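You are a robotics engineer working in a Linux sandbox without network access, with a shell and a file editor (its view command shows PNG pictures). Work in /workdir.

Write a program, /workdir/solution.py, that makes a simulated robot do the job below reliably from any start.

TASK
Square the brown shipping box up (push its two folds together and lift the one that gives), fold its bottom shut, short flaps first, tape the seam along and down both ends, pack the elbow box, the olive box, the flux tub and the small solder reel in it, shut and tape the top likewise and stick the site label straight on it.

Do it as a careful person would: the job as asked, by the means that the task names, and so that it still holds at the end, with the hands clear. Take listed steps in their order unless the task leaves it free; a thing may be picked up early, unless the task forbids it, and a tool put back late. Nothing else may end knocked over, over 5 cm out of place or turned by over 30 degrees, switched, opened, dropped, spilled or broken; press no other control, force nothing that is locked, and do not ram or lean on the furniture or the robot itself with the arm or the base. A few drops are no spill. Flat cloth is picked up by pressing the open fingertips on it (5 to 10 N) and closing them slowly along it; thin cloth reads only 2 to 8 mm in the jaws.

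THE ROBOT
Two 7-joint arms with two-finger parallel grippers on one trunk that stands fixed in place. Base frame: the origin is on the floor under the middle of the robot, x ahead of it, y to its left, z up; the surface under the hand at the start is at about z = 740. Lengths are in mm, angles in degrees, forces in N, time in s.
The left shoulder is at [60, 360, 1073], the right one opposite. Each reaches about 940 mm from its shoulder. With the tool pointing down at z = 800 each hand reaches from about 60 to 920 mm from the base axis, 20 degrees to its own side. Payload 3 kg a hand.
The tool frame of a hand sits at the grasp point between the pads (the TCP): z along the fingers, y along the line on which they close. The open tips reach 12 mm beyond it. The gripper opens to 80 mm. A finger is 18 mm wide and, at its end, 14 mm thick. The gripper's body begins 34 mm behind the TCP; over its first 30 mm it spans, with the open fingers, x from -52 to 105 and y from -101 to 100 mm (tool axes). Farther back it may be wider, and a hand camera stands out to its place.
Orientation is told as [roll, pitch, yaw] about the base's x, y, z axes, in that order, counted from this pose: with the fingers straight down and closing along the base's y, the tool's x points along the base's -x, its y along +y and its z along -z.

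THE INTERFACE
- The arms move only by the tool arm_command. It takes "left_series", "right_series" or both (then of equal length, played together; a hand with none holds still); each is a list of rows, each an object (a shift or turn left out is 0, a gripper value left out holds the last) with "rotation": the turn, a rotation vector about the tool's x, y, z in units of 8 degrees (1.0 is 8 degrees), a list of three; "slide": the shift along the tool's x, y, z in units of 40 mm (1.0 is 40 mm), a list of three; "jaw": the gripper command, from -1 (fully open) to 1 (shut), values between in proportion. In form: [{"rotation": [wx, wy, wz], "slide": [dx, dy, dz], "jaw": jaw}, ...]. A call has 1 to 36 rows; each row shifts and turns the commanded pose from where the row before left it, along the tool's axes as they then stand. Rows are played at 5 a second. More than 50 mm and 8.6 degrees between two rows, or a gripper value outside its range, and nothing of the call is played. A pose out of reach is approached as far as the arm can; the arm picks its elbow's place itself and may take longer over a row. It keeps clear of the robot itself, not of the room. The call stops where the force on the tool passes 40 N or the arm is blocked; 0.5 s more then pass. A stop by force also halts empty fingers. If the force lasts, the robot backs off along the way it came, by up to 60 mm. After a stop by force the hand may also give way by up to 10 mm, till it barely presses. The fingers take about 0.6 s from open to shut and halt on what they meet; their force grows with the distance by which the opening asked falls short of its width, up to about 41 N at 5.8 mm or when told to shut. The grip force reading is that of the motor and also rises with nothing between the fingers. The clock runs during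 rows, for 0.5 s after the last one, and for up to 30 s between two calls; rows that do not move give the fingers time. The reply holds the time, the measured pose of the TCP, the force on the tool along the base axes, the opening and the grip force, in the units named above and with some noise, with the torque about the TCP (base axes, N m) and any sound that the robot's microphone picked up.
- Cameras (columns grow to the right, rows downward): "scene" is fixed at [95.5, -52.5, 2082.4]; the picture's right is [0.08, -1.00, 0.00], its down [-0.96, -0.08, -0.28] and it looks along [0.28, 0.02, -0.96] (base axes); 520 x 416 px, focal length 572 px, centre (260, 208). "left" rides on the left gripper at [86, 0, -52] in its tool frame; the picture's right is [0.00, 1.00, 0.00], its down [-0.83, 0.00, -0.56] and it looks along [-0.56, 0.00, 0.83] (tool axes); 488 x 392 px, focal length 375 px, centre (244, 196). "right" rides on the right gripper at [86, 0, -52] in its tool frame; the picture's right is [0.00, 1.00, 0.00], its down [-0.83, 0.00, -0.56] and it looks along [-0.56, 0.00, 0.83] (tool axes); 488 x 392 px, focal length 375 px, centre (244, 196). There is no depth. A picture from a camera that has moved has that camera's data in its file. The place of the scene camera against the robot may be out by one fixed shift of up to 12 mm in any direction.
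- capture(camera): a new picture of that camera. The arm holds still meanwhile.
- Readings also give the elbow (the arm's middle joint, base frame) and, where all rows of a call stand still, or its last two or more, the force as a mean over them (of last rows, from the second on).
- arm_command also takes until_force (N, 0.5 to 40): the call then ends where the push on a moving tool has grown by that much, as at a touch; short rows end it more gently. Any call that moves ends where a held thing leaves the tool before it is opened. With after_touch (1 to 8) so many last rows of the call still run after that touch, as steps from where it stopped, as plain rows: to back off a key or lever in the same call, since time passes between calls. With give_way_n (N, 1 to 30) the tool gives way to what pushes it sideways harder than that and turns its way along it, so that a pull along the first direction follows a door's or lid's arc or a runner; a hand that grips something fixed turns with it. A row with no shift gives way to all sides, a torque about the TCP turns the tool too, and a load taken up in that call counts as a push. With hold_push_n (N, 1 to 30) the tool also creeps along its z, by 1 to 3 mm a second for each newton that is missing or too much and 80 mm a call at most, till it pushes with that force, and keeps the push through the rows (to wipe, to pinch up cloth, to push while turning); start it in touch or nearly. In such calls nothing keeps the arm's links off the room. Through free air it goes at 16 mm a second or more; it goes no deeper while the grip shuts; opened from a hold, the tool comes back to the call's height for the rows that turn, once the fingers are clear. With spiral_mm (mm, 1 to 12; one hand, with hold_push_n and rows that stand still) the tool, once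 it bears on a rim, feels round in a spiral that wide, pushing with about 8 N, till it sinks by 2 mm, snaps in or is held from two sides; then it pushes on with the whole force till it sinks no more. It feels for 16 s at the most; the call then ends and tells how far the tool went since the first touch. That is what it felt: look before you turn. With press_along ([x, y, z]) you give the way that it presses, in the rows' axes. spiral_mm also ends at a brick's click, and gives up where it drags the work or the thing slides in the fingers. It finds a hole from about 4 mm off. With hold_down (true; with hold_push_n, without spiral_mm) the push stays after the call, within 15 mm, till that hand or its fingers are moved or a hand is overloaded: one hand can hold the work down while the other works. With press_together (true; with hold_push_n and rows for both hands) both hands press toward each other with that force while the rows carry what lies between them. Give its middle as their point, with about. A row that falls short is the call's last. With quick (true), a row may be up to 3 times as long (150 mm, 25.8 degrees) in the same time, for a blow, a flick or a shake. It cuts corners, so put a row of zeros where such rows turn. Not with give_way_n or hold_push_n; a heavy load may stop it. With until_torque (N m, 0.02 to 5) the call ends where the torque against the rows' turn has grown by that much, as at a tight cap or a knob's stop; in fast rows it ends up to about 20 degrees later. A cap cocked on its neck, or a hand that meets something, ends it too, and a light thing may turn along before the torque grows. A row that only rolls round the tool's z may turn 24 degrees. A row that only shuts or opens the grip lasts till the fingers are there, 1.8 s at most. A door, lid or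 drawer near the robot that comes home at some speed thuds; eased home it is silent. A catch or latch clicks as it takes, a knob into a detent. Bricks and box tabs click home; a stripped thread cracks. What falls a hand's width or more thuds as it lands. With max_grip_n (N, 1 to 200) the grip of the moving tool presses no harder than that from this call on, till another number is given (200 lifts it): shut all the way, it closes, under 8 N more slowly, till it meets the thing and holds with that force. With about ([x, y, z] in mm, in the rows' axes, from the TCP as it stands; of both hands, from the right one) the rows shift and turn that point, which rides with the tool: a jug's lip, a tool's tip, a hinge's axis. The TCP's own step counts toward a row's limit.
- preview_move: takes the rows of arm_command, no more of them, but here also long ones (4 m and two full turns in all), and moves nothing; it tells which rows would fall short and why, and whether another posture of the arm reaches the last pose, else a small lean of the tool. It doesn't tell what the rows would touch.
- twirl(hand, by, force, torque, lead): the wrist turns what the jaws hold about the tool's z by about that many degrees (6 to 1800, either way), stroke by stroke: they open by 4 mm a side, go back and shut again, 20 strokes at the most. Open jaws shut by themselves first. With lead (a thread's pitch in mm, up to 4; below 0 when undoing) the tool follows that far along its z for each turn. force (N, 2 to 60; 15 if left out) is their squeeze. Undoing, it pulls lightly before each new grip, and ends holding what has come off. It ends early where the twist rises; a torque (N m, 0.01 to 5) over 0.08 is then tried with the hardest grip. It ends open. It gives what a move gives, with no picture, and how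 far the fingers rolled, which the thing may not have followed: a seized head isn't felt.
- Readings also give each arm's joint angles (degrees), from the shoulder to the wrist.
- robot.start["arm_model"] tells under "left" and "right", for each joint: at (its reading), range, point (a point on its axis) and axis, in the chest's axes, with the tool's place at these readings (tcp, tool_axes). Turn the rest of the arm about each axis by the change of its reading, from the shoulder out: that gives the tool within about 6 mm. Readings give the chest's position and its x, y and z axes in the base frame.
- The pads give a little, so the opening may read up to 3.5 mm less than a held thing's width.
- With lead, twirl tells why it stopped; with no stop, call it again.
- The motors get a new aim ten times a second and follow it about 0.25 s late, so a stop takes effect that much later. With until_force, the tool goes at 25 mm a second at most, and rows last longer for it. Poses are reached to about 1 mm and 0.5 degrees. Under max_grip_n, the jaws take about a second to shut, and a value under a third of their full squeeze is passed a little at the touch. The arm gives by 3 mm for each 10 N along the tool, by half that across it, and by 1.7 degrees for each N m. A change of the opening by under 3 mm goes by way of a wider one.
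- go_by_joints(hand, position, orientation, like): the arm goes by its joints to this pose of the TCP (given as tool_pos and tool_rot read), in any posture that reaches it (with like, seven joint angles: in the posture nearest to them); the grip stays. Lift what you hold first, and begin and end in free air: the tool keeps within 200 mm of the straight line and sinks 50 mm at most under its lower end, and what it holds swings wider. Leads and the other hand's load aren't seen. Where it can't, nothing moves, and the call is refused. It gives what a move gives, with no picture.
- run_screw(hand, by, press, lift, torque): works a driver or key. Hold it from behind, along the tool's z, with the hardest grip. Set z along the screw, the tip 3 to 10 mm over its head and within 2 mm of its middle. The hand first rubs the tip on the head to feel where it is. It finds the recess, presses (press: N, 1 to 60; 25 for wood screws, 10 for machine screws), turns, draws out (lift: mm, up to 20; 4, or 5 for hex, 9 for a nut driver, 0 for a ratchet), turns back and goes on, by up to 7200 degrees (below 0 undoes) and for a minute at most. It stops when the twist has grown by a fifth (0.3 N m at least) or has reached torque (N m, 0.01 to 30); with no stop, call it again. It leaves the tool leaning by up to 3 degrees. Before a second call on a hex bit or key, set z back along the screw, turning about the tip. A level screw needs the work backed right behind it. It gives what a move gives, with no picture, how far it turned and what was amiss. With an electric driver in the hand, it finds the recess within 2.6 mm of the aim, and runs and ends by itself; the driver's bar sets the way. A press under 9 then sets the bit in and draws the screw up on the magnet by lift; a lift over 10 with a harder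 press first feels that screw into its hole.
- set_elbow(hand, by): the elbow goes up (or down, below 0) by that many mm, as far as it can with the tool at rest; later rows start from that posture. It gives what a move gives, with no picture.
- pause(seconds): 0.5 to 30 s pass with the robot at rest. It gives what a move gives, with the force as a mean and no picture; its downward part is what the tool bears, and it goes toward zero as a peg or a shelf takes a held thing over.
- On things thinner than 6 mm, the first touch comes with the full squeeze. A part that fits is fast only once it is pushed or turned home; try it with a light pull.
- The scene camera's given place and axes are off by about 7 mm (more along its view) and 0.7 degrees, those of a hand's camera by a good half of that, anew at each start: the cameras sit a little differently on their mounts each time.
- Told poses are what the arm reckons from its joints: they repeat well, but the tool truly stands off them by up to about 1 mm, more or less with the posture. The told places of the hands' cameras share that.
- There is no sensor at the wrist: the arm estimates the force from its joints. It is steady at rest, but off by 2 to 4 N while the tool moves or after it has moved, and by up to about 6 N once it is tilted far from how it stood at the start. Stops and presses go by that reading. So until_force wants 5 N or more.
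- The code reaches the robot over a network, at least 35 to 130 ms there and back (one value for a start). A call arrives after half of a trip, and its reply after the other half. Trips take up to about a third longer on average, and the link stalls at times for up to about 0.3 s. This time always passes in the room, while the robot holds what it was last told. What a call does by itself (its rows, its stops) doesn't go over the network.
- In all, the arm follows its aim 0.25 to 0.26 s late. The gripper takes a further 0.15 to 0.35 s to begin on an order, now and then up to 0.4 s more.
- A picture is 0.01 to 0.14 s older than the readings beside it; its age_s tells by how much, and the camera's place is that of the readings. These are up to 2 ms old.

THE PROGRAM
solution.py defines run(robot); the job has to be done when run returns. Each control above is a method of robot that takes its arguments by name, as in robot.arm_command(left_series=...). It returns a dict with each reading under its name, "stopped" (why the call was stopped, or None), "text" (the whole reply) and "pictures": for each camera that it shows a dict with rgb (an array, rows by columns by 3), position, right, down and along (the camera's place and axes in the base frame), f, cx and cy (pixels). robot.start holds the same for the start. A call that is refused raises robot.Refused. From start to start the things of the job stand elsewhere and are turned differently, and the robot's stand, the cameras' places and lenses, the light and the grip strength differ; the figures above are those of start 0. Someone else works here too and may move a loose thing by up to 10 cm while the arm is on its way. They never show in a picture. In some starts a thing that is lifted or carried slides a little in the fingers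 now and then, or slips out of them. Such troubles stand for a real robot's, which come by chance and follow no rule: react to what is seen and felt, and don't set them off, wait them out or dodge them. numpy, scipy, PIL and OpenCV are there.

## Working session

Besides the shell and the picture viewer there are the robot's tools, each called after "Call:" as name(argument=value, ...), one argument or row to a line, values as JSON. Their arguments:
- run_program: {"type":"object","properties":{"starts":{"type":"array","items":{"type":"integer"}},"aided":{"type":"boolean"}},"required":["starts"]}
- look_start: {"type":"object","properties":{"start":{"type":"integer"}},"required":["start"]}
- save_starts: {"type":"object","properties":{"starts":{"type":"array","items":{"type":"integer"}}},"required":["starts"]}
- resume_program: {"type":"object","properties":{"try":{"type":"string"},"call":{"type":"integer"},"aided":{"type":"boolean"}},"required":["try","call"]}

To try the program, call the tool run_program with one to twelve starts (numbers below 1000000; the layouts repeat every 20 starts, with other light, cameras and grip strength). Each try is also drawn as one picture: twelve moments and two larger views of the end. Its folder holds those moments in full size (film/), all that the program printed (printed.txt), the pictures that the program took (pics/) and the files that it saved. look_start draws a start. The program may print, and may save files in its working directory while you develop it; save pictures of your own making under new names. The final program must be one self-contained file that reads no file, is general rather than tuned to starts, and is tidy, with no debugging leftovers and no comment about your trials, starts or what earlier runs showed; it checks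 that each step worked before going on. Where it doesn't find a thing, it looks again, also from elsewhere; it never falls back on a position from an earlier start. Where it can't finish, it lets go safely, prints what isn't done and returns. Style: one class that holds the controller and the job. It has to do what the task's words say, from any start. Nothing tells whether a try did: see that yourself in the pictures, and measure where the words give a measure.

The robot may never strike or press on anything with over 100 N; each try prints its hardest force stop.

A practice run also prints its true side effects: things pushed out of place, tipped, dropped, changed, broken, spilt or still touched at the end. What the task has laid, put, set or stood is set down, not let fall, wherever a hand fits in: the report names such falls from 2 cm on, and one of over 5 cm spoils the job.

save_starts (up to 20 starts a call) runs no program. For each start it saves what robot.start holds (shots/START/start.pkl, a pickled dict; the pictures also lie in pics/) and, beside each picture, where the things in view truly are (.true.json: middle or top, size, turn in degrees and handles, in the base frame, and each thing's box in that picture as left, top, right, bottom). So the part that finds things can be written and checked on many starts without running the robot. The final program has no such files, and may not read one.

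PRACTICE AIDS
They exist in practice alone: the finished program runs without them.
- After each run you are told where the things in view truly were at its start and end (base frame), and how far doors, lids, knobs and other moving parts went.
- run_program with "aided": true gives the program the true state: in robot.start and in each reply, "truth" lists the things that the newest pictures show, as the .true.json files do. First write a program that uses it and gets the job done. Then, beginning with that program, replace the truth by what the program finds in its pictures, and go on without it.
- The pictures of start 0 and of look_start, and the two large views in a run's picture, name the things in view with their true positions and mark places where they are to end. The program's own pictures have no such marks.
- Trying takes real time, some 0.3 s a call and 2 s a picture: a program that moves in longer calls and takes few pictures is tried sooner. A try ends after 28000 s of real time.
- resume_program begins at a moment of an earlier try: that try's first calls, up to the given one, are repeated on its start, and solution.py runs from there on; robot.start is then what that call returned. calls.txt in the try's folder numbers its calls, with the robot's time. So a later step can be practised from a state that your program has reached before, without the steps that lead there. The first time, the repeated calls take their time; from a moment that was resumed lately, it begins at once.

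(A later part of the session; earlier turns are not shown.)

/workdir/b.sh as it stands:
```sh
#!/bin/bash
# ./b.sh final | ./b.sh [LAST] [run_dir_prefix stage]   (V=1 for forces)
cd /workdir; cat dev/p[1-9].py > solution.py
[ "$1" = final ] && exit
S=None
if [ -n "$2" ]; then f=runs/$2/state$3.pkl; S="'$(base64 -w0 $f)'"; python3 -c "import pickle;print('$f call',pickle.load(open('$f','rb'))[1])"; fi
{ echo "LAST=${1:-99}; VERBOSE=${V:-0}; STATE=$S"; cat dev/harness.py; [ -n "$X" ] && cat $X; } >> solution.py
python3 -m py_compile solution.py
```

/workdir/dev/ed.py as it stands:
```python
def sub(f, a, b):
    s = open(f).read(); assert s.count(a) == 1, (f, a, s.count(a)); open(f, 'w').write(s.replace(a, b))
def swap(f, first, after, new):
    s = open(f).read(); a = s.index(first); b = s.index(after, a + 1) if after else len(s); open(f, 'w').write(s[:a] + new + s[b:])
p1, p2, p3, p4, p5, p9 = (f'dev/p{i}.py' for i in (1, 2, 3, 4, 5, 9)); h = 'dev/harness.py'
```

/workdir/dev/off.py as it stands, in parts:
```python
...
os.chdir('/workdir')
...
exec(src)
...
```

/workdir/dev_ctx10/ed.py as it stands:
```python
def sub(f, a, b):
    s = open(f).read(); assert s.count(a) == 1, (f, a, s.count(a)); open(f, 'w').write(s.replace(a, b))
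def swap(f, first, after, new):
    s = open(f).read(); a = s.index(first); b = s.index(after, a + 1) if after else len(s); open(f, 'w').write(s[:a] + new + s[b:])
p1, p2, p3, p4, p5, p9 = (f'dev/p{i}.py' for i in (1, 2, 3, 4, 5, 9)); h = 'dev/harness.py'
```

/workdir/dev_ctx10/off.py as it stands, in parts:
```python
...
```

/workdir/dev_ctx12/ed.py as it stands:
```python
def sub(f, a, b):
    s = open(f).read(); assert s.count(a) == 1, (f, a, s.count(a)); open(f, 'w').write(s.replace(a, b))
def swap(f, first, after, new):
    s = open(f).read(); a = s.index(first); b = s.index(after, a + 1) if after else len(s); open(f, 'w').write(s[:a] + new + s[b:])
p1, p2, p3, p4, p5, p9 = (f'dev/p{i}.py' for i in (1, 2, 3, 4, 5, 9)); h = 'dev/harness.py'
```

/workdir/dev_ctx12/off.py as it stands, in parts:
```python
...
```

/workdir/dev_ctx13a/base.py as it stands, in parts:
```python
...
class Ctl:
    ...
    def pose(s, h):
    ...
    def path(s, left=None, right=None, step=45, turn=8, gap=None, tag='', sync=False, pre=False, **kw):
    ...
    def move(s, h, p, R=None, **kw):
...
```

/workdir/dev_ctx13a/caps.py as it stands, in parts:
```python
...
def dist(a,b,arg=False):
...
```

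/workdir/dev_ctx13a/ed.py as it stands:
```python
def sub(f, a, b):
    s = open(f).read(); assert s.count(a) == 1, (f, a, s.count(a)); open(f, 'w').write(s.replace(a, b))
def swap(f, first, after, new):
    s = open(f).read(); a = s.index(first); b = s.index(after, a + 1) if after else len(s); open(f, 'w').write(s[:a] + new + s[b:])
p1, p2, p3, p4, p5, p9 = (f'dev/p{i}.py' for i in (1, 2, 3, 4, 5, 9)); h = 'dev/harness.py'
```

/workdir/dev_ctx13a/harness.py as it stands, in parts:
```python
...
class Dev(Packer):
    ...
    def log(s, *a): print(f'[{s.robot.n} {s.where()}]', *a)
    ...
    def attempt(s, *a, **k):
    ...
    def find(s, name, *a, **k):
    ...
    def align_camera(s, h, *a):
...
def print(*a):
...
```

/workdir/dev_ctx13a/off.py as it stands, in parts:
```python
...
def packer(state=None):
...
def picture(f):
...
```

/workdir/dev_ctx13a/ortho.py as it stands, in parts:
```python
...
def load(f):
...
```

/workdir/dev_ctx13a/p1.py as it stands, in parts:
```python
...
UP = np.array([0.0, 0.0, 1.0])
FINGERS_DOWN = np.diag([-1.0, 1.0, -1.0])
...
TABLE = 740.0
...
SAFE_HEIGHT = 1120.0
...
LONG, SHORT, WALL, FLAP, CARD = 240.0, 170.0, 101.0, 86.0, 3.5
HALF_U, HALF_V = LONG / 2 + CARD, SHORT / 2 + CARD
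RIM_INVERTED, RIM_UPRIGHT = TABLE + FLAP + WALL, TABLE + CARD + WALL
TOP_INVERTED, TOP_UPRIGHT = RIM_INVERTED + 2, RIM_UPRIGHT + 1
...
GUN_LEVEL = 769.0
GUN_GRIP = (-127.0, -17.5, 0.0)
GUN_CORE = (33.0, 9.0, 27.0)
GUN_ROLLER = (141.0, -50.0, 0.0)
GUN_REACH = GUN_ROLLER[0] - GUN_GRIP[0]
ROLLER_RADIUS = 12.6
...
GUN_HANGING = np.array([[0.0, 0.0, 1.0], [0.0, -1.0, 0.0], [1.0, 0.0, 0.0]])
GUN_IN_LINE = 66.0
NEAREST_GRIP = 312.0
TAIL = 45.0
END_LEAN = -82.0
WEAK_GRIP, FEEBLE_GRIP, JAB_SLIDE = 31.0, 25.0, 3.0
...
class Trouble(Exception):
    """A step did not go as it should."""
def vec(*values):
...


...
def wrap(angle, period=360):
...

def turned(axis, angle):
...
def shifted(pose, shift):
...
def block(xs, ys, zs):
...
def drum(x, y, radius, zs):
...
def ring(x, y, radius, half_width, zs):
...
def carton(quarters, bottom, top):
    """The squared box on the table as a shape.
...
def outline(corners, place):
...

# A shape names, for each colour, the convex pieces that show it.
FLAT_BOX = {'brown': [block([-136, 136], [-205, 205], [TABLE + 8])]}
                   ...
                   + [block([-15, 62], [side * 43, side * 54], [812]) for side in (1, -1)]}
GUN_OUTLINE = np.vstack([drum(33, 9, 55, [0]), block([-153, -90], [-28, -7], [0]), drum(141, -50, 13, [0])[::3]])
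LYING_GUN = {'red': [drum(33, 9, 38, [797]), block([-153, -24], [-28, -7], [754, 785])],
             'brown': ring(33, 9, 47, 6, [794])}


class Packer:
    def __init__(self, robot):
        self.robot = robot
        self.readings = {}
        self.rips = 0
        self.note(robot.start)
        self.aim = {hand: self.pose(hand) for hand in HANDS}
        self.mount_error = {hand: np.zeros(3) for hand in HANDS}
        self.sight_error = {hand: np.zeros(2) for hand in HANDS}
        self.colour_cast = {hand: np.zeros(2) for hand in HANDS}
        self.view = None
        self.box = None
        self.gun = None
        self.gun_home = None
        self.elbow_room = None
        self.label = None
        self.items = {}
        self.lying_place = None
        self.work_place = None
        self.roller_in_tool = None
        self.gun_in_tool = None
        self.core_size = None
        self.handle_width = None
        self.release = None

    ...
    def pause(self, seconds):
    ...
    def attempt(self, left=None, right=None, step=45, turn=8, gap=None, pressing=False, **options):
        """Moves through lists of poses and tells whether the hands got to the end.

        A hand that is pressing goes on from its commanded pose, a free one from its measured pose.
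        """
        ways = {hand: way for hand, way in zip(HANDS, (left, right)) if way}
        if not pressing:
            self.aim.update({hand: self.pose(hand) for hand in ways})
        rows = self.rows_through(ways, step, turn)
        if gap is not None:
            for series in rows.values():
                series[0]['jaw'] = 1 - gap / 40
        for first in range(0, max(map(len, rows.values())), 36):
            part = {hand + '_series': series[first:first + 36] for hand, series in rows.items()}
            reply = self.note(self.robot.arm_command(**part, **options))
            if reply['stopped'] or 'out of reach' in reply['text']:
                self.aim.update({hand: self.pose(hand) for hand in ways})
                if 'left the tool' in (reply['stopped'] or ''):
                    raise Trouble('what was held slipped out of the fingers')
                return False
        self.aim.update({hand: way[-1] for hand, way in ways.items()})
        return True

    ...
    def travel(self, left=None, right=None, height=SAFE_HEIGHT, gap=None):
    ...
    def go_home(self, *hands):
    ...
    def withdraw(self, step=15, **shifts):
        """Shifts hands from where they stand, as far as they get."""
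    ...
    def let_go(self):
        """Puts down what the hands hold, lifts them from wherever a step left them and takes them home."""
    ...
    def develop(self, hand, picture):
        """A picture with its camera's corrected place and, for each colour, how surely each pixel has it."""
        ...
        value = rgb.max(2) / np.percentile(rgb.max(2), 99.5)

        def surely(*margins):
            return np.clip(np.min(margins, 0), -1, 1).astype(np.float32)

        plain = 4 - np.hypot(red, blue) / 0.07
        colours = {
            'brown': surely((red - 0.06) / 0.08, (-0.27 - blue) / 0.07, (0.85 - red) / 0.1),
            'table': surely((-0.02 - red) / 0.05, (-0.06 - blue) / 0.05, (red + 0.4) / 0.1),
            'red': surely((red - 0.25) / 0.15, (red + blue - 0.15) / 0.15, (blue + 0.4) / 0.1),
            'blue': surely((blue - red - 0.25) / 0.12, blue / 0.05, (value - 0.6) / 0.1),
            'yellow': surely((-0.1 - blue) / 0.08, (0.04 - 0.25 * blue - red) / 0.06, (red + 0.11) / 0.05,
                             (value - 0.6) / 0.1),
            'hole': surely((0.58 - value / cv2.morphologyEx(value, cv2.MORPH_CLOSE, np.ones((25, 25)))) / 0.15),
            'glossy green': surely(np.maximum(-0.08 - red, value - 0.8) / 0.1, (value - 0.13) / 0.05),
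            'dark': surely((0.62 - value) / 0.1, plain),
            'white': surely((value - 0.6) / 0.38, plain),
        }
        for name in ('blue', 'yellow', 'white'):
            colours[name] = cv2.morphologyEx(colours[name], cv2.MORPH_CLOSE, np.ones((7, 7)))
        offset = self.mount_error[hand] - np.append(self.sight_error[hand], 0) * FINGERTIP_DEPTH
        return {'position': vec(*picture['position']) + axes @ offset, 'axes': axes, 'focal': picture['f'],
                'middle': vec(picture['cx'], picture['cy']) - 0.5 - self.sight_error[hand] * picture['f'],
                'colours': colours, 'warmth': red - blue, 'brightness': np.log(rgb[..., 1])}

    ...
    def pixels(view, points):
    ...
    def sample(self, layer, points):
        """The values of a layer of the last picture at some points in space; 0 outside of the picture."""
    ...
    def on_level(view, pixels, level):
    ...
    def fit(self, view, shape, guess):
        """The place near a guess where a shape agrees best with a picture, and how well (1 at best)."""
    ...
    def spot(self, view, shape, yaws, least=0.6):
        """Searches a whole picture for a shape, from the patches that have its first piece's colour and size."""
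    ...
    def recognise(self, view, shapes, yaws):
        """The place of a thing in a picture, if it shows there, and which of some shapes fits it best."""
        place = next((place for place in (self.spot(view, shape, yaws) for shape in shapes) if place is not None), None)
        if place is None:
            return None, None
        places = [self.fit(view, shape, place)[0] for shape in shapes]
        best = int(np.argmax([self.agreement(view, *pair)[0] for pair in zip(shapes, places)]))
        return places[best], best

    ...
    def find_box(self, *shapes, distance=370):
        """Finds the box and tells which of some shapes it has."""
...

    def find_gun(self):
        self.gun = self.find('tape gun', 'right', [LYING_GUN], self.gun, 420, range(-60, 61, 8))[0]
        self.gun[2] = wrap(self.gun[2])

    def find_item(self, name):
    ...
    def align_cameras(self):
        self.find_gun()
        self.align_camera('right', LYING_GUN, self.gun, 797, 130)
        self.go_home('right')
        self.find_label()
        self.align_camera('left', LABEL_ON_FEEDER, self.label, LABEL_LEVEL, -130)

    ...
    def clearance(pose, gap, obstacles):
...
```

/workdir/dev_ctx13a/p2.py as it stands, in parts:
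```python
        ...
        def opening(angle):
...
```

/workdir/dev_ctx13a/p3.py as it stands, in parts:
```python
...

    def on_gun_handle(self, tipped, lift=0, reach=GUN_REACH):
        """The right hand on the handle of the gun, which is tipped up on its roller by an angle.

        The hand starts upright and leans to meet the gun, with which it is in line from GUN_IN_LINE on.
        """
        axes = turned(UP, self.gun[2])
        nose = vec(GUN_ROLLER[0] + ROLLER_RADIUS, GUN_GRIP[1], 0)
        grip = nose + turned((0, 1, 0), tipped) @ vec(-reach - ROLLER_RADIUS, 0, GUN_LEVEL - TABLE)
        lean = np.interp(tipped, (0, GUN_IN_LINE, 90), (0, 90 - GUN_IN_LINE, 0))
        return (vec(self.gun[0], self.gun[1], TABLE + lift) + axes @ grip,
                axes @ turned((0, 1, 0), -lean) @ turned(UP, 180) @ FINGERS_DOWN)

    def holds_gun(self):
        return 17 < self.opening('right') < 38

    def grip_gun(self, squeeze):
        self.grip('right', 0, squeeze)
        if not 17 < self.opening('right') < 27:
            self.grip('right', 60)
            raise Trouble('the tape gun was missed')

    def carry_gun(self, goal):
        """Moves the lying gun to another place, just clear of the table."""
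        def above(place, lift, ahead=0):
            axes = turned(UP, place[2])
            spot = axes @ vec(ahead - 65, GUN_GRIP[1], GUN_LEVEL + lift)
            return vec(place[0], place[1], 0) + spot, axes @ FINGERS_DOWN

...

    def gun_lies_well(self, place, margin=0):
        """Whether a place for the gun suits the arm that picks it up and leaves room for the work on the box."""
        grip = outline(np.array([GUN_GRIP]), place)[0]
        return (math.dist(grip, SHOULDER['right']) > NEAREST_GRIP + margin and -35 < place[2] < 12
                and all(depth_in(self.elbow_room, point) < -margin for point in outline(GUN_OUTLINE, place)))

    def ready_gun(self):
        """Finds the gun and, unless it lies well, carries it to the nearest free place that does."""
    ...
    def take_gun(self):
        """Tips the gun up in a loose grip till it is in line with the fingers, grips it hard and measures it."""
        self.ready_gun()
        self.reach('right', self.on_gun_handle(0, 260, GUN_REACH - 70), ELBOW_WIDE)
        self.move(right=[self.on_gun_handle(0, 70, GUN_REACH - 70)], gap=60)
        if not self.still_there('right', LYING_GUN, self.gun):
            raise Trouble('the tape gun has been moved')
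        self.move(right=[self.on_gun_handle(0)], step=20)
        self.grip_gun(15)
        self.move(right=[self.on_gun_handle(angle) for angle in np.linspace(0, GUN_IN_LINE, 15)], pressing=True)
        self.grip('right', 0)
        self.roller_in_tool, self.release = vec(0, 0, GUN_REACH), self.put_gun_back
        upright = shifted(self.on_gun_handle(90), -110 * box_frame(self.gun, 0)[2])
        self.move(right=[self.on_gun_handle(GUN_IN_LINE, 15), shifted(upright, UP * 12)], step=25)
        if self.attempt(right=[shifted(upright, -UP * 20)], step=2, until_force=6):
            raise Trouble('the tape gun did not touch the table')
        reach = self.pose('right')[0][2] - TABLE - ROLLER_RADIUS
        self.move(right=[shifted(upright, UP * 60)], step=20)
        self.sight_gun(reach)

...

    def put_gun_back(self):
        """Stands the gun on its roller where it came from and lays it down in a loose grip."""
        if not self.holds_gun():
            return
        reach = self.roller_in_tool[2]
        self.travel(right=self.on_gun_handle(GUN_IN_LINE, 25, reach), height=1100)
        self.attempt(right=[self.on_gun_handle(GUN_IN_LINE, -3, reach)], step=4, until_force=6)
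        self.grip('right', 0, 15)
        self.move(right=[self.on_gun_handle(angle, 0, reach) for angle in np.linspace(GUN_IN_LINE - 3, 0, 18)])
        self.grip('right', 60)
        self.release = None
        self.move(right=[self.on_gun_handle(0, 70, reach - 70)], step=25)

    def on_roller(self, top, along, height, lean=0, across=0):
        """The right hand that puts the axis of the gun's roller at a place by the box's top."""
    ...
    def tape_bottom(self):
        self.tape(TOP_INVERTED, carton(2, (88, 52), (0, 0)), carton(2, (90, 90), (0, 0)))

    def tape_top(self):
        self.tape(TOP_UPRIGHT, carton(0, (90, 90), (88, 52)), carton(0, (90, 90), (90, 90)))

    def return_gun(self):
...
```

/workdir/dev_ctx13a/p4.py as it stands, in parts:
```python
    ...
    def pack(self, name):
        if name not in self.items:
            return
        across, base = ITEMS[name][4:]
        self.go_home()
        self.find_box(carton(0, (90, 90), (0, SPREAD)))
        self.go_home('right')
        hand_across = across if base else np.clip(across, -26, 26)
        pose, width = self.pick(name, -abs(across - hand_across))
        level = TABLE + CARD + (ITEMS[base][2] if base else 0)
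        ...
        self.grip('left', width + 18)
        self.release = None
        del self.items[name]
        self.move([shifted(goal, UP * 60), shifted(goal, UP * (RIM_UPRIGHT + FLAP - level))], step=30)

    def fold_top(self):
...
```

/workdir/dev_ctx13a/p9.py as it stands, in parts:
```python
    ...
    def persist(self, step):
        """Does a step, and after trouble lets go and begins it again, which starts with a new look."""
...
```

View /workdir/v/a.png

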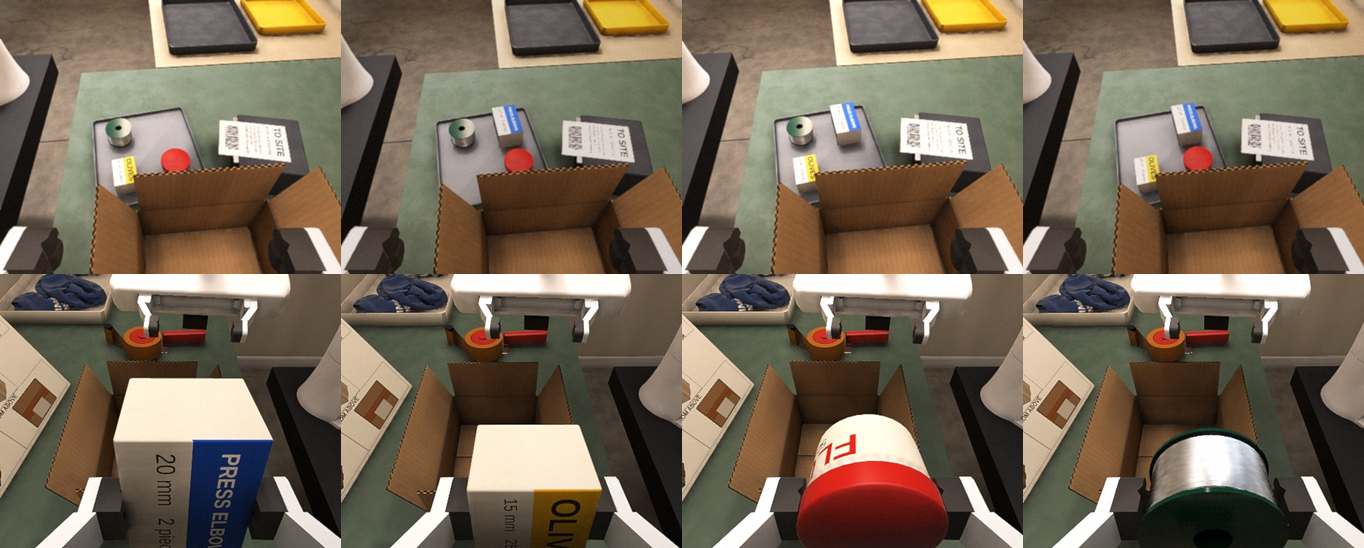

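```bash
cd /workdir && cat > dev/c10.py <<'E'
exec(open('dev/off.py').read())
def ortho(s,f,c,yaw,level,w=190,hh=110,sc=2):
    p=picture(f); view=s.develop('right',p)
    g=np.stack(np.meshgrid(np.arange(-w,w,1/sc),np.arange(hh,-hh,-1/sc)),-1)
    pts=np.concatenate([g,np.zeros(g.shape[:2]+(1,))],-1)@turned(UP,yaw).T+vec(c[0],c[1],level)
    px=s.pixels(view,pts).astype(np.float32); im=cv2.remap(p['rgb'][...,::-1].copy(),px[...,0],px[...,1],cv2.INTER_LINEAR)
    for x in range(-150,151,50): cv2.line(im,((x+w)*sc,0),((x+w)*sc,2*hh*sc),(255,255,255) if x else (0,255,255),1)
    for y in range(-100,101,50): cv2.line(im,(0,(hh-y)*sc),(2*w*sc,(hh-y)*sc),(255,255,255) if y else (0,255,255),1)
    return im
if __name__=='__main__':
    s=packer('runs/109_start158/state13.pkl')
    fs=sorted(glob.glob('runs/109_start158/pics/*_right.png'))[-14:]
    best=None
    for f in fs:
        v=s.develop('right',picture(f)); print(f[-13:],v['position'],s.pixels(v,vec(640,-430,797)))
E
python3 dev/c10.py
```

```text
411_right.png [ 520.2 -439.2 1312.3] [262.2 148.8]
413_right.png [ 408.5 -334.2 1312.8] [168.2 219.1]
415_right.png [ 427.7 -541.4 1312.5] [379.7 169.8]
422_right.png [ 376.2 -211.9 1255.1] [  1.6 180.7]
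424_right.png [ 450.2 -441.7 1199.7] [285.7 227.4]
426_right.png [ 411.9 -433.3 1313. ] [276.3 219.7]
428_right.png [ 391.2 -438.5 1198.8] [294.8 269.5]
430_right.png [ 509.5 -444.  1199.4] [278.5 180.5]
432_right.png [ 448.1 -396.9 1199.7] [229.1 235.6]
435_right.png [ 453.9 -487.7 1198.9] [339.1 208.2]
437_right.png [ 304.5 -423.4 1312.6] [294.5 278.9]
439_right.png [ 520.9 -439.  1312.8] [262.4 150. ]
441_right.png [ 408.7 -332.5 1313. ] [168.  219.3]
443_right.png [ 427.6 -542.3 1311.7] [379.7 169.6]
```

```bash
cd /workdir && cat > dev/c11.py <<'E'
exec(open('dev/c10.py').read().split("if __name__")[0])
s=packer('runs/109_start158/state13.pkl'); f='runs/109_start158/pics/430_right.png'
v=s.develop('right',picture(f))
best=s.spot(v,{'red':[block([-153,-75],[7,28],[754,785])]},range(0,360,10)); print(best)
im=cv2.imread(f); cv2.imwrite('v/a.png',cv2.resize(im,None,fx=2,fy=2,interpolation=cv2.INTER_CUBIC))
E
python3 dev/c11.py
```

```text
None
```

View /workdir/v/a.png

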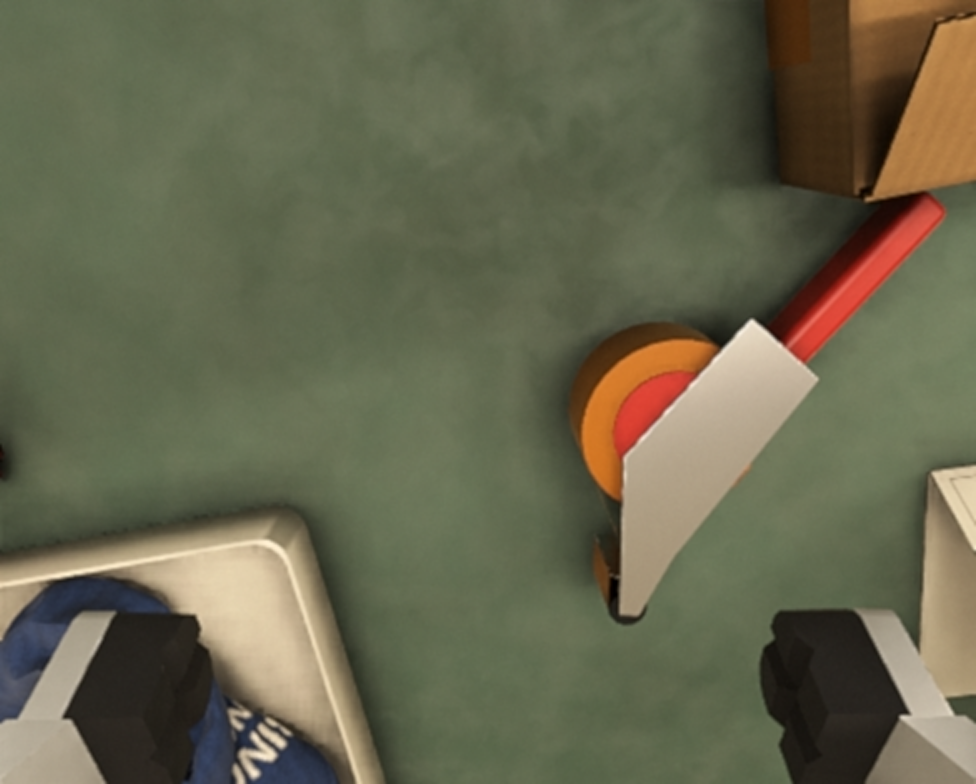

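```bash
cd /workdir && cat > dev/c11.py <<'E'
exec(open('dev/c10.py').read().split("if __name__")[0])
s=packer('runs/109_start158/state13.pkl'); f='runs/109_start158/pics/430_right.png'
v=s.develop('right',picture(f))
P=lambda pts,l: s.on_level(v,np.array(pts,float)/2,l)[:,:2]
plate=P([(752,320),(817,379),(680,550),(641,616),(620,613),(624,457)],797); h=P([(936,203),(795,352)],783); rol=P([(628,607)],794)
d=h[1]-h[0]; yaw=math.degrees(math.atan2(d[1],d[0])); R=turned(UP,yaw)[:2,:2]; o=h[0]-R@vec(-153,17.5)
print(yaw,o,'\n',(plate-o)@R,(h-o)@R,(rol-o)@R, (P([(583,420),(690,339),(618,498),(614,430),(690,372)],794)-o)@R)
E
python3 dev/c11.py
```

```text
-48.26002520873859 [ 682.6 -340.2] 
 [[-45.2 -21.6]
 [-42.9  31.5]
 [ 86.5  45.3]
 [137.2  58.3]
 [143.7  46.3]
 [ 60.3 -23. ]] [[-153.    17.5]
 [ -46.9   17.5]] [[138.5  49.2]] [[ 57.8 -56. ]
 [-16.2 -40. ]
 [ 83.7  -6.7]
 [ 51.5 -37.6]
 [ -1.9 -26.8]]
```

```bash
cd /workdir && python3 - <<'E'
exec(open('dev/ed.py').read())
sub(p1,"""GUN_IN_LINE = 66.0
""","""GUN_IN_LINE = 66.0
# The ways in which it can rest: rolled about its handle, and with its nose raised, by these angles.
FACE_UP, FACE_DOWN, ON_ROLL, ON_ROLLER = GUN_RESTS = (0, 0), (180, 0), (-90, 22), (90, 7)
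""")
sub(p1,"""# A shape names, for each colour""","""def resting(points, rest):
    \"\"\"Points of the gun as they stand when it rests on the table in one of its ways.\"\"\"
    axes = turned((0, 1, 0), -rest[1]) @ turned((1, 0, 0), rest[0])
    return points @ axes.T + UP * (TABLE - (GUN_BODY @ axes.T)[:, 2].min())


def fallen_gun(rest):
    if rest == FACE_DOWN:
        tape = [resting(piece, rest) for piece in ring(33, 9, 47, 6, [-25]) if piece[:, 1].min() > 20]
    else:
        roll = resting(GUN_ROLL, rest)
        tape = [roll[roll[:, 2] > roll[:, 2].mean() + 15], resting(drum(141, -50, 11, [-22, 22]), rest)]
    return {'red': [resting(block([-153, -46], [-28, -7], [-15, 15]), rest)], 'brown': tape}


GUN_ROLL = drum(33, 9, 55, [-29, 28])
GUN_BODY = np.vstack([GUN_ROLL, block([-153, -90], [-28, -7], [0]), drum(141, -50, 13, [0])[::3]])
# A shape names, for each colour""")
sub(p1,"""GUN_OUTLINE = np.vstack([drum(33, 9, 55, [0]), block([-153, -90], [-28, -7], [0]), drum(141, -50, 13, [0])[::3]])
""","")
sub(p1,"""             'brown': ring(33, 9, 47, 6, [794])}
""","""             'brown': ring(33, 9, 47, 6, [794])}
GUN_SHAPES = [LYING_GUN] + [fallen_gun(rest) for rest in GUN_RESTS[1:]]
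""")
sub(p1,"""        self.gun_home = None
""","""        self.gun_rest = None
        self.gun_home = None
        self.gun_berth = None
""")
sub(p1,"""        place = next((place for place in (self.spot(view, shape, yaws) for shape in shapes) if place is not None), None)
        if place is None:
            return None, None
        places = [self.fit(view, shape, place)[0] for shape in shapes]
""","""        spotted = [self.spot(view, shape, yaws) for shape in shapes]
        first = next((place for place in spotted if place is not None), None)
        if first is None:
            return None, None
        places = [self.fit(view, shape, first if place is None else place)[0] for shape, place in zip(shapes, spotted)]
""")
sub(p1,"""        self.gun = self.find('tape gun', 'right', [LYING_GUN], self.gun, 420, range(-60, 61, 8))[0]
        self.gun[2] = wrap(self.gun[2])
""","""        self.gun, which = self.find('tape gun', 'right', GUN_SHAPES, self.gun, 420, range(0, 360, 8))
        self.gun[2], self.gun_rest = wrap(self.gun[2]), GUN_RESTS[which]
""")
s=open(p3).read().replace('GUN_OUTLINE','GUN_BODY'); open(p3,'w').write(s)
E
cat > dev/c12.py <<'E'
exec(open('dev/off.py').read())
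import time
for d,fs in (('109_start158',sorted(glob.glob('runs/109_start158/pics/*_right.png'))[-14:]),('109_start151',sorted(glob.glob('runs/109_start151/pics/*_right.png'))[-12:]),('109_start166',sorted(glob.glob('runs/109_start166/pics/*_right.png'))[:8])):
    s=packer(f'runs/{d}/state13.pkl')
    for f in fs:
        v=s.develop('right',picture(f)); t=time.time(); place,k=s.recognise(v,GUN_SHAPES,range(0,360,8))
        print(f[-13:],place,k,None if k is None else round(s.fit(v,GUN_SHAPES[k],place)[1],2),round(time.time()-t,1))
E
python3 dev/c12.py
```

```text
411_right.png [ 555.3 -209.8  146.9] 2 0.79 0.6
413_right.png [ 539.9 -239.2  163.8] 2 0.81 0.5
415_right.png None None None 0.1
422_right.png [ 553.6 -238.8  161.1] 3 0.76 1.0
424_right.png [ 534.6 -261.7  176.4] 2 0.79 0.8
426_right.png [ 537.9 -237.6  165.3] 2 0.82 0.7
428_right.png [ 527.6 -275.8  181.9] 2 0.81 0.7
430_right.png [ 561.4 -266.1  177.1] 2 0.72 0.7
432_right.png [ 542.6 -254.   172.1] 2 0.84 0.6
435_right.png None None None 0.1
437_right.png [ 543.1 -240.1  162.8] 2 0.82 0.6
439_right.png [ 555.5 -212.7  147.9] 2 0.75 0.8
441_right.png [ 542.8 -239.5  163.6] 2 0.82 0.9
443_right.png None None None 0.1
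454_right.png None None None 0.0
461_right.png [ 587.3 -394.6  219.1] 2 0.74 0.8
463_right.png [ 538.8 -297.2  165.8] 2 0.58 0.6
465_right.png None None None 0.2
468_right.png None None None 0.2
470_right.png [ 579.7 -378.4  209.2] 2 0.88 0.3
472_right.png None None None 0.2
474_right.png None None None 0.0
476_right.png None None None 0.2
478_right.png [ 580.  -379.   209.2] 2 0.9 0.3
480_right.png [ 479.3 -193.1  232.4] 2 0.77 0.5
482_right.png None None None 0.0
000_right.png None None None 0.0
003_right.png [ 482.6 -416.5  121.6] 2 0.84 1.0
007_right.png None None None 0.0
009_right.png [ 478.5 -418.2  123.9] 2 0.86 0.7
012_right.png [ 468.1 -425.9  133.5] 2 0.84 0.6
014_right.png [ 496.6 -528.3   10.9] 0 0.85 0.6
027_right.png None None None 0.0
029_right.png [ 479.8 -419.2  123.2] 2 0.86 0.6
```

```bash
cd /workdir && cat > dev/c13.py <<'E'
exec(open('dev/off.py').read())
R=[]
for d in sorted(glob.glob('runs/10[089]_start*')):
    if not os.path.exists(d+'/state1.pkl'): continue
    s=packer(d+'/state1.pkl'); f=sorted(glob.glob(d+'/pics/*_right.png'))[3]; p=picture(f); v=s.view=s.develop('right',p)
    rgb=(cv2.GaussianBlur(p['rgb'],(0,0),0.8)+4.0)*np.exp(-np.insert(s.colour_cast['right'],1,0))
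    red,blue=np.log(rgb[...,0]/rgb[...,1]),np.log(rgb[...,2]/rgb[...,1])
    ringp=drum(33,9,47,[794])@turned(UP,s.gun[2]).T+vec(*s.gun[:2],0)
    box=block(range(-100,101,25),range(-180,-100,20),[748])@turned(UP,s.box[2]).T+vec(*s.box[:2],0)
    q=lambda a,pts: np.median([x for x in s.sample(a,pts) if x!=0] or [0])
    print(d[9:],*['%.2f'%q(a,pts) for pts in (ringp,box) for a in (red,blue)],end=' | ')
E
python3 dev/c13.py
```

```text
start111 0.41 -0.90 0.24 -0.46 | start117 0.20 -0.34 0.25 -0.47 | start120 0.47 -0.89 0.27 -0.47 | start122 0.43 -0.79 0.25 -0.47 | start123 0.48 -0.74 0.28 -0.48 | start128 0.17 -0.50 0.22 -0.46 | start130 0.54 -0.85 0.31 -0.47 | start133 0.29 -0.59 0.25 -0.47 | start134 0.41 -0.84 0.24 -0.46 | start135 0.31 -0.72 0.22 -0.45 | start138 0.43 -0.92 0.24 -0.47 | start139 0.36 -0.90 0.25 -0.48 | start141 0.49 -0.79 0.30 -0.50 | start144 0.33 -0.75 0.20 -0.46 | start145 0.38 -0.71 0.25 -0.46 | start146 0.40 -0.82 0.24 -0.47 | start147 0.39 -0.83 0.23 -0.47 | start148 0.33 -0.85 0.20 -0.43 | start149 0.43 -0.81 0.25 -0.47 | start151 0.44 -0.87 0.26 -0.46 | start152 0.43 -0.72 0.26 -0.47 | start153 0.39 -0.80 0.26 -0.47 | start156 0.51 -0.92 0.28 -0.49 | start157 0.43 -0.81 0.26 -0.47 | start0 0.49 -0.92 0.28 -0.48 | start112 0.42 -0.73 0.27 -0.47 | start151 0.45 -0.84 0.27 -0.46 | start158 0.48 -0.90 0.27 -0.48 | start159 0.43 -0.74 0.28 -0.49 | start160 0.38 -0.91 0.22 -0.46 | start161 0.39 -0.76 0.25 -0.49 | start162 0.38 -0.83 0.22 -0.45 | start163 0.44 -0.86 0.26 -0.47 | start164 0.45 -0.80 0.26 -0.48 | start165 0.43 -0.68 0.28 -0.47 | start166 0.49 -0.87 0.28 -0.49 | 
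```

```bash
cd /workdir && python3 - <<'E'
exec(open('dev/ed.py').read())
sub(p1,"""    return {'red': [resting(block([-153, -46], [-28, -7], [-15, 15]), rest)], 'brown': tape}
""","""    handle = resting(block([-153, -46], [-28, -7], [-15, 15]), rest)
    return {'red': [handle], 'tape': tape,
            'not red': [(handle - handle.mean(0)) * (1, 0.3, 0) + handle.mean(0) + (0, aside, 0) for aside in (-28, 28)]}
""")
sub(p1,"""            'table': surely(""","""            'tape': surely((red - 0.15) / 0.08, (-0.56 - blue) / 0.08, (0.9 - red) / 0.1),
            'table': surely(""")
sub(p1,"""        for name in ('blue', 'yellow', 'white'):
""","""        colours['not red'] = -colours['red']
        for name in ('blue', 'yellow', 'white', 'tape'):
""")
E
python3 dev/c12.py
```

```text
411_right.png [ 680.9 -339.1  310.9] 1 0.9 0.7
413_right.png [ 685.6 -340.6  311.8] 1 0.8 1.0
415_right.png None None None 0.1
422_right.png [ 688.  -342.6  311.3] 1 0.72 1.1
424_right.png [ 681.9 -341.2  311. ] 1 0.75 0.6
426_right.png [ 684.  -341.4  311.7] 1 0.76 0.9
428_right.png None None None 0.4
430_right.png [ 682.2 -339.8  312.3] 1 0.84 0.6
432_right.png [ 683.9 -342.2  311.3] 1 0.77 0.6
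435_right.png None None None 0.1
437_right.png None None None 0.3
439_right.png [ 682.7 -339.   311.9] 1 0.89 0.5
441_right.png [ 684.8 -340.8  311.5] 1 0.8 0.6
443_right.png None None None 0.1
454_right.png None None None 0.0
461_right.png [ 587.6 -397.8  220.3] 2 0.75 0.7
463_right.png [ 581.1 -379.1  210.2] 2 0.65 0.5
465_right.png [ 582.1 -378.6  209.7] 2 0.63 0.5
468_right.png [ 581.8 -380.9  210.2] 2 0.6 0.5
470_right.png [ 579.4 -377.2  209.4] 2 0.68 0.4
472_right.png [ 581.4 -379.8  209.8] 2 0.63 0.5
474_right.png None None None 0.0
476_right.png None None None 0.3
478_right.png [ 580.4 -377.2  210.2] 2 0.7 0.4
480_right.png None None None 0.4
482_right.png None None None 0.0
000_right.png None None None 0.0
003_right.png [ 496.9 -527.    11.4] 0 0.85 0.7
007_right.png None None None 0.0
009_right.png [ 497.7 -527.5   11.7] 0 0.87 0.8
012_right.png [ 496.9 -527.8   11.6] 0 0.87 0.8
014_right.png [ 496.6 -528.3   10.9] 0 0.85 0.8
027_right.png None None None 0.0
029_right.png [ 497.4 -526.2   11.7] 0 0.87 0.8
```

```bash
cd /workdir && python3 - <<'E'
exec(open('dev/ed.py').read())
swap(p3,"    def on_gun_handle(","    def holds_gun(",'''    def on_gun_handle(self, tipped, lift=0, reach=GUN_REACH):
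        """The right hand on the handle of the gun, which is tipped up on its roller by an angle.

        The hand starts upright and leans to meet the gun, with which it is in line from GUN_IN_LINE on.
        Its camera then faces the side of the roll that is open.
        """
        axes = turned(UP, self.gun[2])
        nose = resting(vec(GUN_ROLLER[0] + ROLLER_RADIUS, GUN_GRIP[1], 0), self.gun_rest) * (1, 1, 0)
        grip = nose + turned((0, 1, 0), tipped) @ vec(-reach - ROLLER_RADIUS, 0, GUN_LEVEL - TABLE)
        lean = np.interp(tipped, (0, GUN_IN_LINE, 90), (0, 90 - GUN_IN_LINE, 0))
        return (vec(self.gun[0], self.gun[1], TABLE + lift) + axes @ grip,
                axes @ turned((0, 1, 0), -lean) @ turned(UP, 180 - self.gun_rest[0]) @ FINGERS_DOWN)

    def on_resting_gun(self, place, along=-65, flip=0, lift=0):
        """The upright right hand on the handle of the gun as it rests, with its camera towards the end or flipped."""
        axes = turned(UP, place[2])
        spot = resting(vec(along, GUN_GRIP[1], 0), self.gun_rest)
        return vec(place[0], place[1], lift) + axes @ spot, axes @ turned(UP, flip) @ FINGERS_DOWN

    def on_gun_roll(self, place, lift=0, tilt=0):
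        """The right hand across the roll of the gun that stands on edge, and is tilted onto its plate by an angle."""
        axes, side = turned(UP, place[2]), np.sign(self.gun_rest[0])
        core = resting(vec(*GUN_CORE[:2], 0), self.gun_rest)
        edge, turn = vec(core[0], side * 27, TABLE), turned((1, 0, 0), -side * tilt)
        return vec(place[0], place[1], lift) + axes @ (edge + turn @ (core + UP * 40 - edge)), axes @ turn @ FINGERS_DOWN

''')
swap(p3,"    def grip_gun(","    def gun_lies_well(",'''    def grip_gun(self, squeeze, width=21):
        self.grip('right', 0, squeeze)
        if not -4 < self.opening('right') - width < 6:
            self.grip('right', min(width + 40, 80))
            raise Trouble('the tape gun was missed')

    def carry_gun(self, goal, along=-65, flip=0):
        """Moves the resting gun to another place, just clear of the table."""
        def above(place, lift, ahead=0):
            return self.on_resting_gun(place, along + ahead, flip, lift)

        flat = self.gun_rest in (FACE_UP, FACE_DOWN)
        self.travel(right=above(self.gun, 110 - 40 * flat, 50), height=1000, gap=60)
        self.move(right=[above(self.gun, 80 - 40 * flat), above(self.gun, 0)], step=10)
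        self.grip_gun(200, 21 if flat else 30)
        self.move(right=[above(self.gun, 4), above(goal, 4), above(goal, 0)], step=10)
        self.gun = goal
        self.grip('right', 60)
        self.move(right=[above(goal, 80 - 40 * flat), above(goal, 110 - 40 * flat, 50)], step=25)
        self.find_gun()

    def tip_gun_up(self):
        """Lifts the end of the handle in a loose grip till the gun is in line with the fingers, and grips it hard."""
        self.move(right=[self.on_gun_handle(0)], step=20)
        self.grip_gun(15)
        self.move(right=[self.on_gun_handle(angle) for angle in np.linspace(0, GUN_IN_LINE, 15)], pressing=True)
        self.grip('right', 0)
        self.roller_in_tool, self.release = vec(0, 0, GUN_REACH), self.put_gun_back

    def lay_gun_flat(self, height):
        """Takes the gun that stands on edge by its roll, and tilts it onto its plate at its berth."""
        roll, pitch = self.gun_rest
        goal = self.gun_berth - np.sign(roll) * vec(0, 80, pitch)
        self.travel(right=self.on_gun_roll(self.gun, 70), gap=80)
        self.move(right=[self.on_gun_roll(self.gun)], step=6, until_force=10)
        self.grip_gun(200, 53)
        self.move(right=[self.on_gun_roll(self.gun, 40)], step=15)
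        self.travel(right=self.on_gun_roll(goal, 40), height=height)
        self.move(right=[self.on_gun_roll(goal, 2, tilt) for tilt in range(0, 51, 10)], step=10, turn=4)
        self.grip('right', 80)
        self.withdraw(5, right=-self.aim['right'][1][:, 2] * 50)
        self.withdraw(right=UP * 80)
        self.gun = self.gun_berth

    def recover_gun(self):
        """Finds the gun and, if it has fallen, brings it back to its berth and lays it face up."""
        for _ in range(5):
            self.find_gun()
            if self.gun_rest == FACE_UP and abs(self.gun[2]) < 45 and math.dist(self.gun[:2], self.gun_berth[:2]) < 150:
                return
            box = (outline(block([-HALF_V, HALF_V], [-HALF_U, HALF_U], [0]), self.box), SAFE_HEIGHT)
            roll = resting(GUN_ROLL, self.gun_rest)
            flat, side = self.gun_rest in (FACE_UP, FACE_DOWN), np.sign(self.gun[1] - self.box[1])
            passing = TABLE + 30 if self.gun[1] < self.box[1] - HALF_U - 40 else RIM_INVERTED + FLAP
            hands = [self.on_gun_handle(angle) for angle in (0, 20, 40)] if flat else [self.on_gun_roll(self.gun)]
            if min(self.clearance(pose, 60, [box]) for pose in hands) < 10:
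                obstacles = [box, (outline(roll, self.gun), roll[:, 2].max() - 10)]
                self.carry_gun(self.gun + (0, side * 70, 0), *max(
                    ((along, flip) for along in (-65, -95, -125) for flip in (0, 180)),
                    key=lambda grip: min(self.clearance(self.on_resting_gun(self.gun, *grip), 60, obstacles), 12)))
            elif flat:
                self.travel(right=self.on_gun_handle(0, 70), gap=60)
                self.tip_gun_up()
                self.put_gun_back(passing + 330)
            else:
                self.lay_gun_flat(passing + 130)
        raise Trouble('the tape gun could not be laid straight')

''')
sub(p3,"""        self.find_gun()
        if self.gun_home is None:
            self.gun_home = self.gun
        if self.gun_lies_well(self.gun):
""","""        self.recover_gun()
        if self.gun_lies_well(self.gun):
""")
sub(p3,'''        """Tips the gun up in a loose grip till it is in line with the fingers, grips it hard and measures it."""
        self.ready_gun()
''','''        """Picks the gun up, so that it hangs in line with the fingers, and measures it."""
        self.ready_gun()
        self.gun_berth = self.gun
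''')
sub(p3,"""        self.move(right=[self.on_gun_handle(0)], step=20)
        self.grip_gun(15)
        self.move(right=[self.on_gun_handle(angle) for angle in np.linspace(0, GUN_IN_LINE, 15)], pressing=True)
        self.grip('right', 0)
        self.roller_in_tool, self.release = vec(0, 0, GUN_REACH), self.put_gun_back
        upright""","""        self.tip_gun_up()
        upright""")
sub(p3,'''    def put_gun_back(self):
        """Stands the gun on its roller where it came from and lays it down in a loose grip."""
        if not self.holds_gun():
            return
        reach = self.roller_in_tool[2]
        self.travel(right=self.on_gun_handle(GUN_IN_LINE, 25, reach), height=1100)
''','''    def put_gun_back(self, height=1100):
        """Stands the gun on its roller at its berth and lays it down in a loose grip."""
        if not self.holds_gun():
            return
        self.gun, self.gun_rest, reach = self.gun_berth, FACE_UP, self.roller_in_tool[2]
        self.travel(right=self.on_gun_handle(GUN_IN_LINE, 25, reach), height=height)
''')
sub(p1,"""                if 'left the tool' in (reply['stopped'] or ''):
""","""                if 'left the tool' in (reply['stopped'] or ''):
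                    self.lost_at = self.pose('left' if 'left hand' in reply['stopped'] else 'right')[0]
""")
sub(p1,"""        self.release = None

    # ---""","""        self.release = None
        self.lost_at = None

    # ---""")
sub(p1,"""        self.gun, which = self.find('tape gun', 'right', GUN_SHAPES, self.gun, 420, range(0, 360, 8))
        self.gun[2], self.gun_rest = wrap(self.gun[2]), GUN_RESTS[which]
""","""        self.gun, which = self.find('tape gun', 'right', GUN_SHAPES, self.gun, 420, range(0, 360, 8))
        self.gun[2], self.gun_rest = wrap(self.gun[2]), GUN_RESTS[which]
""")
sub(p1,"""        self.find_gun()
        self.align_camera('right'""","""        self.find_gun()
        self.gun_home = self.gun_berth = self.gun
        self.align_camera('right'""")
sub(p3,"""        self.find_gun()
        if math.dist(self.gun[:2], self.gun_home[:2]) > 28""","""        self.recover_gun()
        if math.dist(self.gun[:2], self.gun_home[:2]) > 28""")
sub(p3,"""carton(2, (90, 90), (0, 0)))

""","""carton(2, (90, 90), (0, 0)))
        self.recover_gun()
        self.go_home()

""")
E
grep -n "lost_at" dev/p*.py
```

```text
dev/p1.py:242:        self.lost_at = None
dev/p1.py:306:                    self.lost_at = self.pose('left' if 'left hand' in reply['stopped'] else 'right')[0]
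```

```bash
cd /workdir && python3 - <<'E'
exec(open('dev/ed.py').read())
sub(p1,"""    def find_gun(self):
        self.gun, which = self.find('tape gun', 'right', GUN_SHAPES, self.gun, 420, range(0, 360, 8))
""",'''    def likely_place(self, known):
        """Where to look first: at the place that is known, or below the hand that has just lost its load."""
        lost_at, self.lost_at = self.lost_at, None
        return known if lost_at is None else lost_at

    def find_gun(self):
        self.gun, which = self.find('tape gun', 'right', GUN_SHAPES, self.likely_place(self.gun), 420, range(0, 360, 8))
''')
E
cat > dev/x.py <<'E'
def bench(s):
    s.gun_berth=s.gun; s.lost_at=None
    top=TOP_UPRIGHT; rng=np.random.default_rng(SEED)
    s.find_box(carton(0,(90,90),(88,52)))
    for k in range(N):
        print('--- drop',k)
        if not s.persist(s.take_gun): break
        ready=s.on_roller(top,350,110,0,25)
        way=[(np.append((s.pose('right')[0][:2]+ready[0][:2])/2,1230),s.aim['right'][1]),ready]
        kind=rng.integers(3)
        if kind==0: s.move(right=[shifted(s.aim['right'],UP*rng.uniform(0,100))],gap=None); s.attempt(right=[shifted(s.aim['right'],vec(20,0,40))],gap=60)
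        elif kind==1: s.move(right=way[:1]); s.attempt(right=way[1:],gap=60)
        else: s.move(right=way); s.attempt(right=[s.on_roller(top,rng.uniform(280,400),rng.uniform(0,100),rng.uniform(-25,10),25)]); s.grip('right',60)
        s.pause(2); s.lost_at=s.pose('right')[0]; s.release=None; s.let_go()
        ok=s.persist(s.recover_gun); print('RECOVERED' if ok else 'FAILED',kind,s.gun,s.gun_berth)
        if not ok: break
        s.find_box(carton(0,(90,90),(88,52)))
    print('DONE')
SEED=1; N=6
Dev.steps=lambda s: [('b',lambda: bench(s))]*14
E
X=dev/x.py ./b.sh 13 109_start166 13
```

```text
runs/109_start166/state13.pkl call 276
```

Call:
resume_program(
  try="runs/109_start166",
  call=276,
)

```text
start 166: the program ran to its end; ended at 1130 s after 181 calls; force stops 0; side effects: none; picture: runs/111_start166/film.png
truly, at the start (base frame, mm): brown shipping box middle [499.0, -146.0, 742.0], turned -87.0 degrees; elbow box middle [452.0, 174.0, 764.0], turned -82.0 degrees; brown shipping box inside top [455.0, -149.0, 828.0], turned -87.0 degrees; olive box middle [375.0, 67.0, 760.0], turned -82.0 degrees; flux tub middle [465.0, 75.0, 764.0], turned -82.0 degrees; small solder reel middle [362.0, 168.0, 759.0], turned -82.0 degrees; site label middle [598.0, 82.0, 815.0], turned -104.0 degrees; brown shipping box back wall middle [509.0, -316.0, 752.0], turned to 178.0 degrees (shut 90.0, open 0.0); brown shipping box back bottom flap middle [415.0, -321.0, 752.0], turned to 0.0 degrees (shut 90.0, open 0.0); brown shipping box back top flap middle [603.0, -310.0, 752.0], turned to 0.0 degrees (shut 90.0, open 0.0); label feeder middle [623.0, 76.0, 777.0], turned -104.0 degrees; order tray middle [413.0, 124.0, 746.0],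 turned -82.0 degrees; brown shipping box left wall middle [497.0, -111.0, 749.0], turned to 2.0 degrees (shut 90.0, open 0.0); brown shipping box front bottom flap middle [405.0, -151.0, 742.0], turned to 0.0 degrees (shut 90.0, open 0.0); brown shipping box front top flap middle [593.0, -140.0, 742.0], turned to 0.0 degrees (shut 90.0, open 0.0); red tape gun middle [495.0, -529.0, 769.0], turned 11.0 degrees
truly, at the end (base frame, mm): brown shipping box middle [574.0, -159.0, 792.0], turned -90.0 degrees; elbow box middle [531.0, -156.0, 764.0], turned -1.0 degrees; brown shipping box inside top [488.0, -159.0, 748.0], turned -90.0 degrees; flux tub middle [521.0, -155.0, 804.0], turned -118.0 degrees; site label middle [598.0, 82.0, 815.0], turned -104.0 degrees; brown shipping box right top flap middle [489.0, -236.0, 840.0], turned to 88.3 degrees (shut 90.0, open 0.0); red tape gun middle [347.0, -337.0, 769.0], turned -30.0 degrees; brown shipping box right wall middle [488.0, -279.0, 792.0], turned to 91.0 degrees (shut 90.0, open 0.0); brown shipping box back top flap middle [434.0, -156.0, 870.0], turned to 51.0 degrees (shut 90.0, open 0.0); order tray middle [413.0, 124.0, 746.0], turned -82.0 degrees
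truly, parts that move: brown shipping box back wall turns from 90 (shut) to 0 (open) degrees: 178 at the start, 89 to 178 on the way, 89 at the end; brown shipping box back bottom flap turns from 90 (shut) to 0 (open) degrees: 0 at the start, 0 to 90 on the way, 90 at the end; brown shipping box back top flap turns from 90 (shut) to 0 (open) degrees: 0 at the start, -21.5 to 86.9 on the way, 51 at the end; brown shipping box left wall turns from 90 (shut) to 0 (open) degrees: 2 at the start, 2 to 91.1 on the way, 91 at the end; brown shipping box front bottom flap turns from 90 (shut) to 0 (open) degrees: 0 at the start, 0 to 90.2 on the way, 90 at the end; brown shipping box front top flap turns from 90 (shut) to 0 (open) degrees: 0 at the start, -22.7 to 89 on the way, 52.3 at the end; brown shipping box left top flap turns from 90 (shut) to 0 (open) degrees: -0.1 at the start, -0.1 to 152.5 on the way, 92.5 at the end; brown shipping box right top flap turns from 90 (shut) to 0 (open) degrees: 0.3 at the start, 0.3 to 144.4 on the way, 88.3 at the end
TROUBLE [415] a pose was out of reach recover_gun:971 travel:348
TROUBLE [427] a pose was out of reach recover_gun:971 travel:348
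TROUBLE [439] a pose was out of reach recover_gun:971 travel:348
TROUBLE [451] a pose was out of reach recover_gun:971 travel:348
DONE
DONE
```

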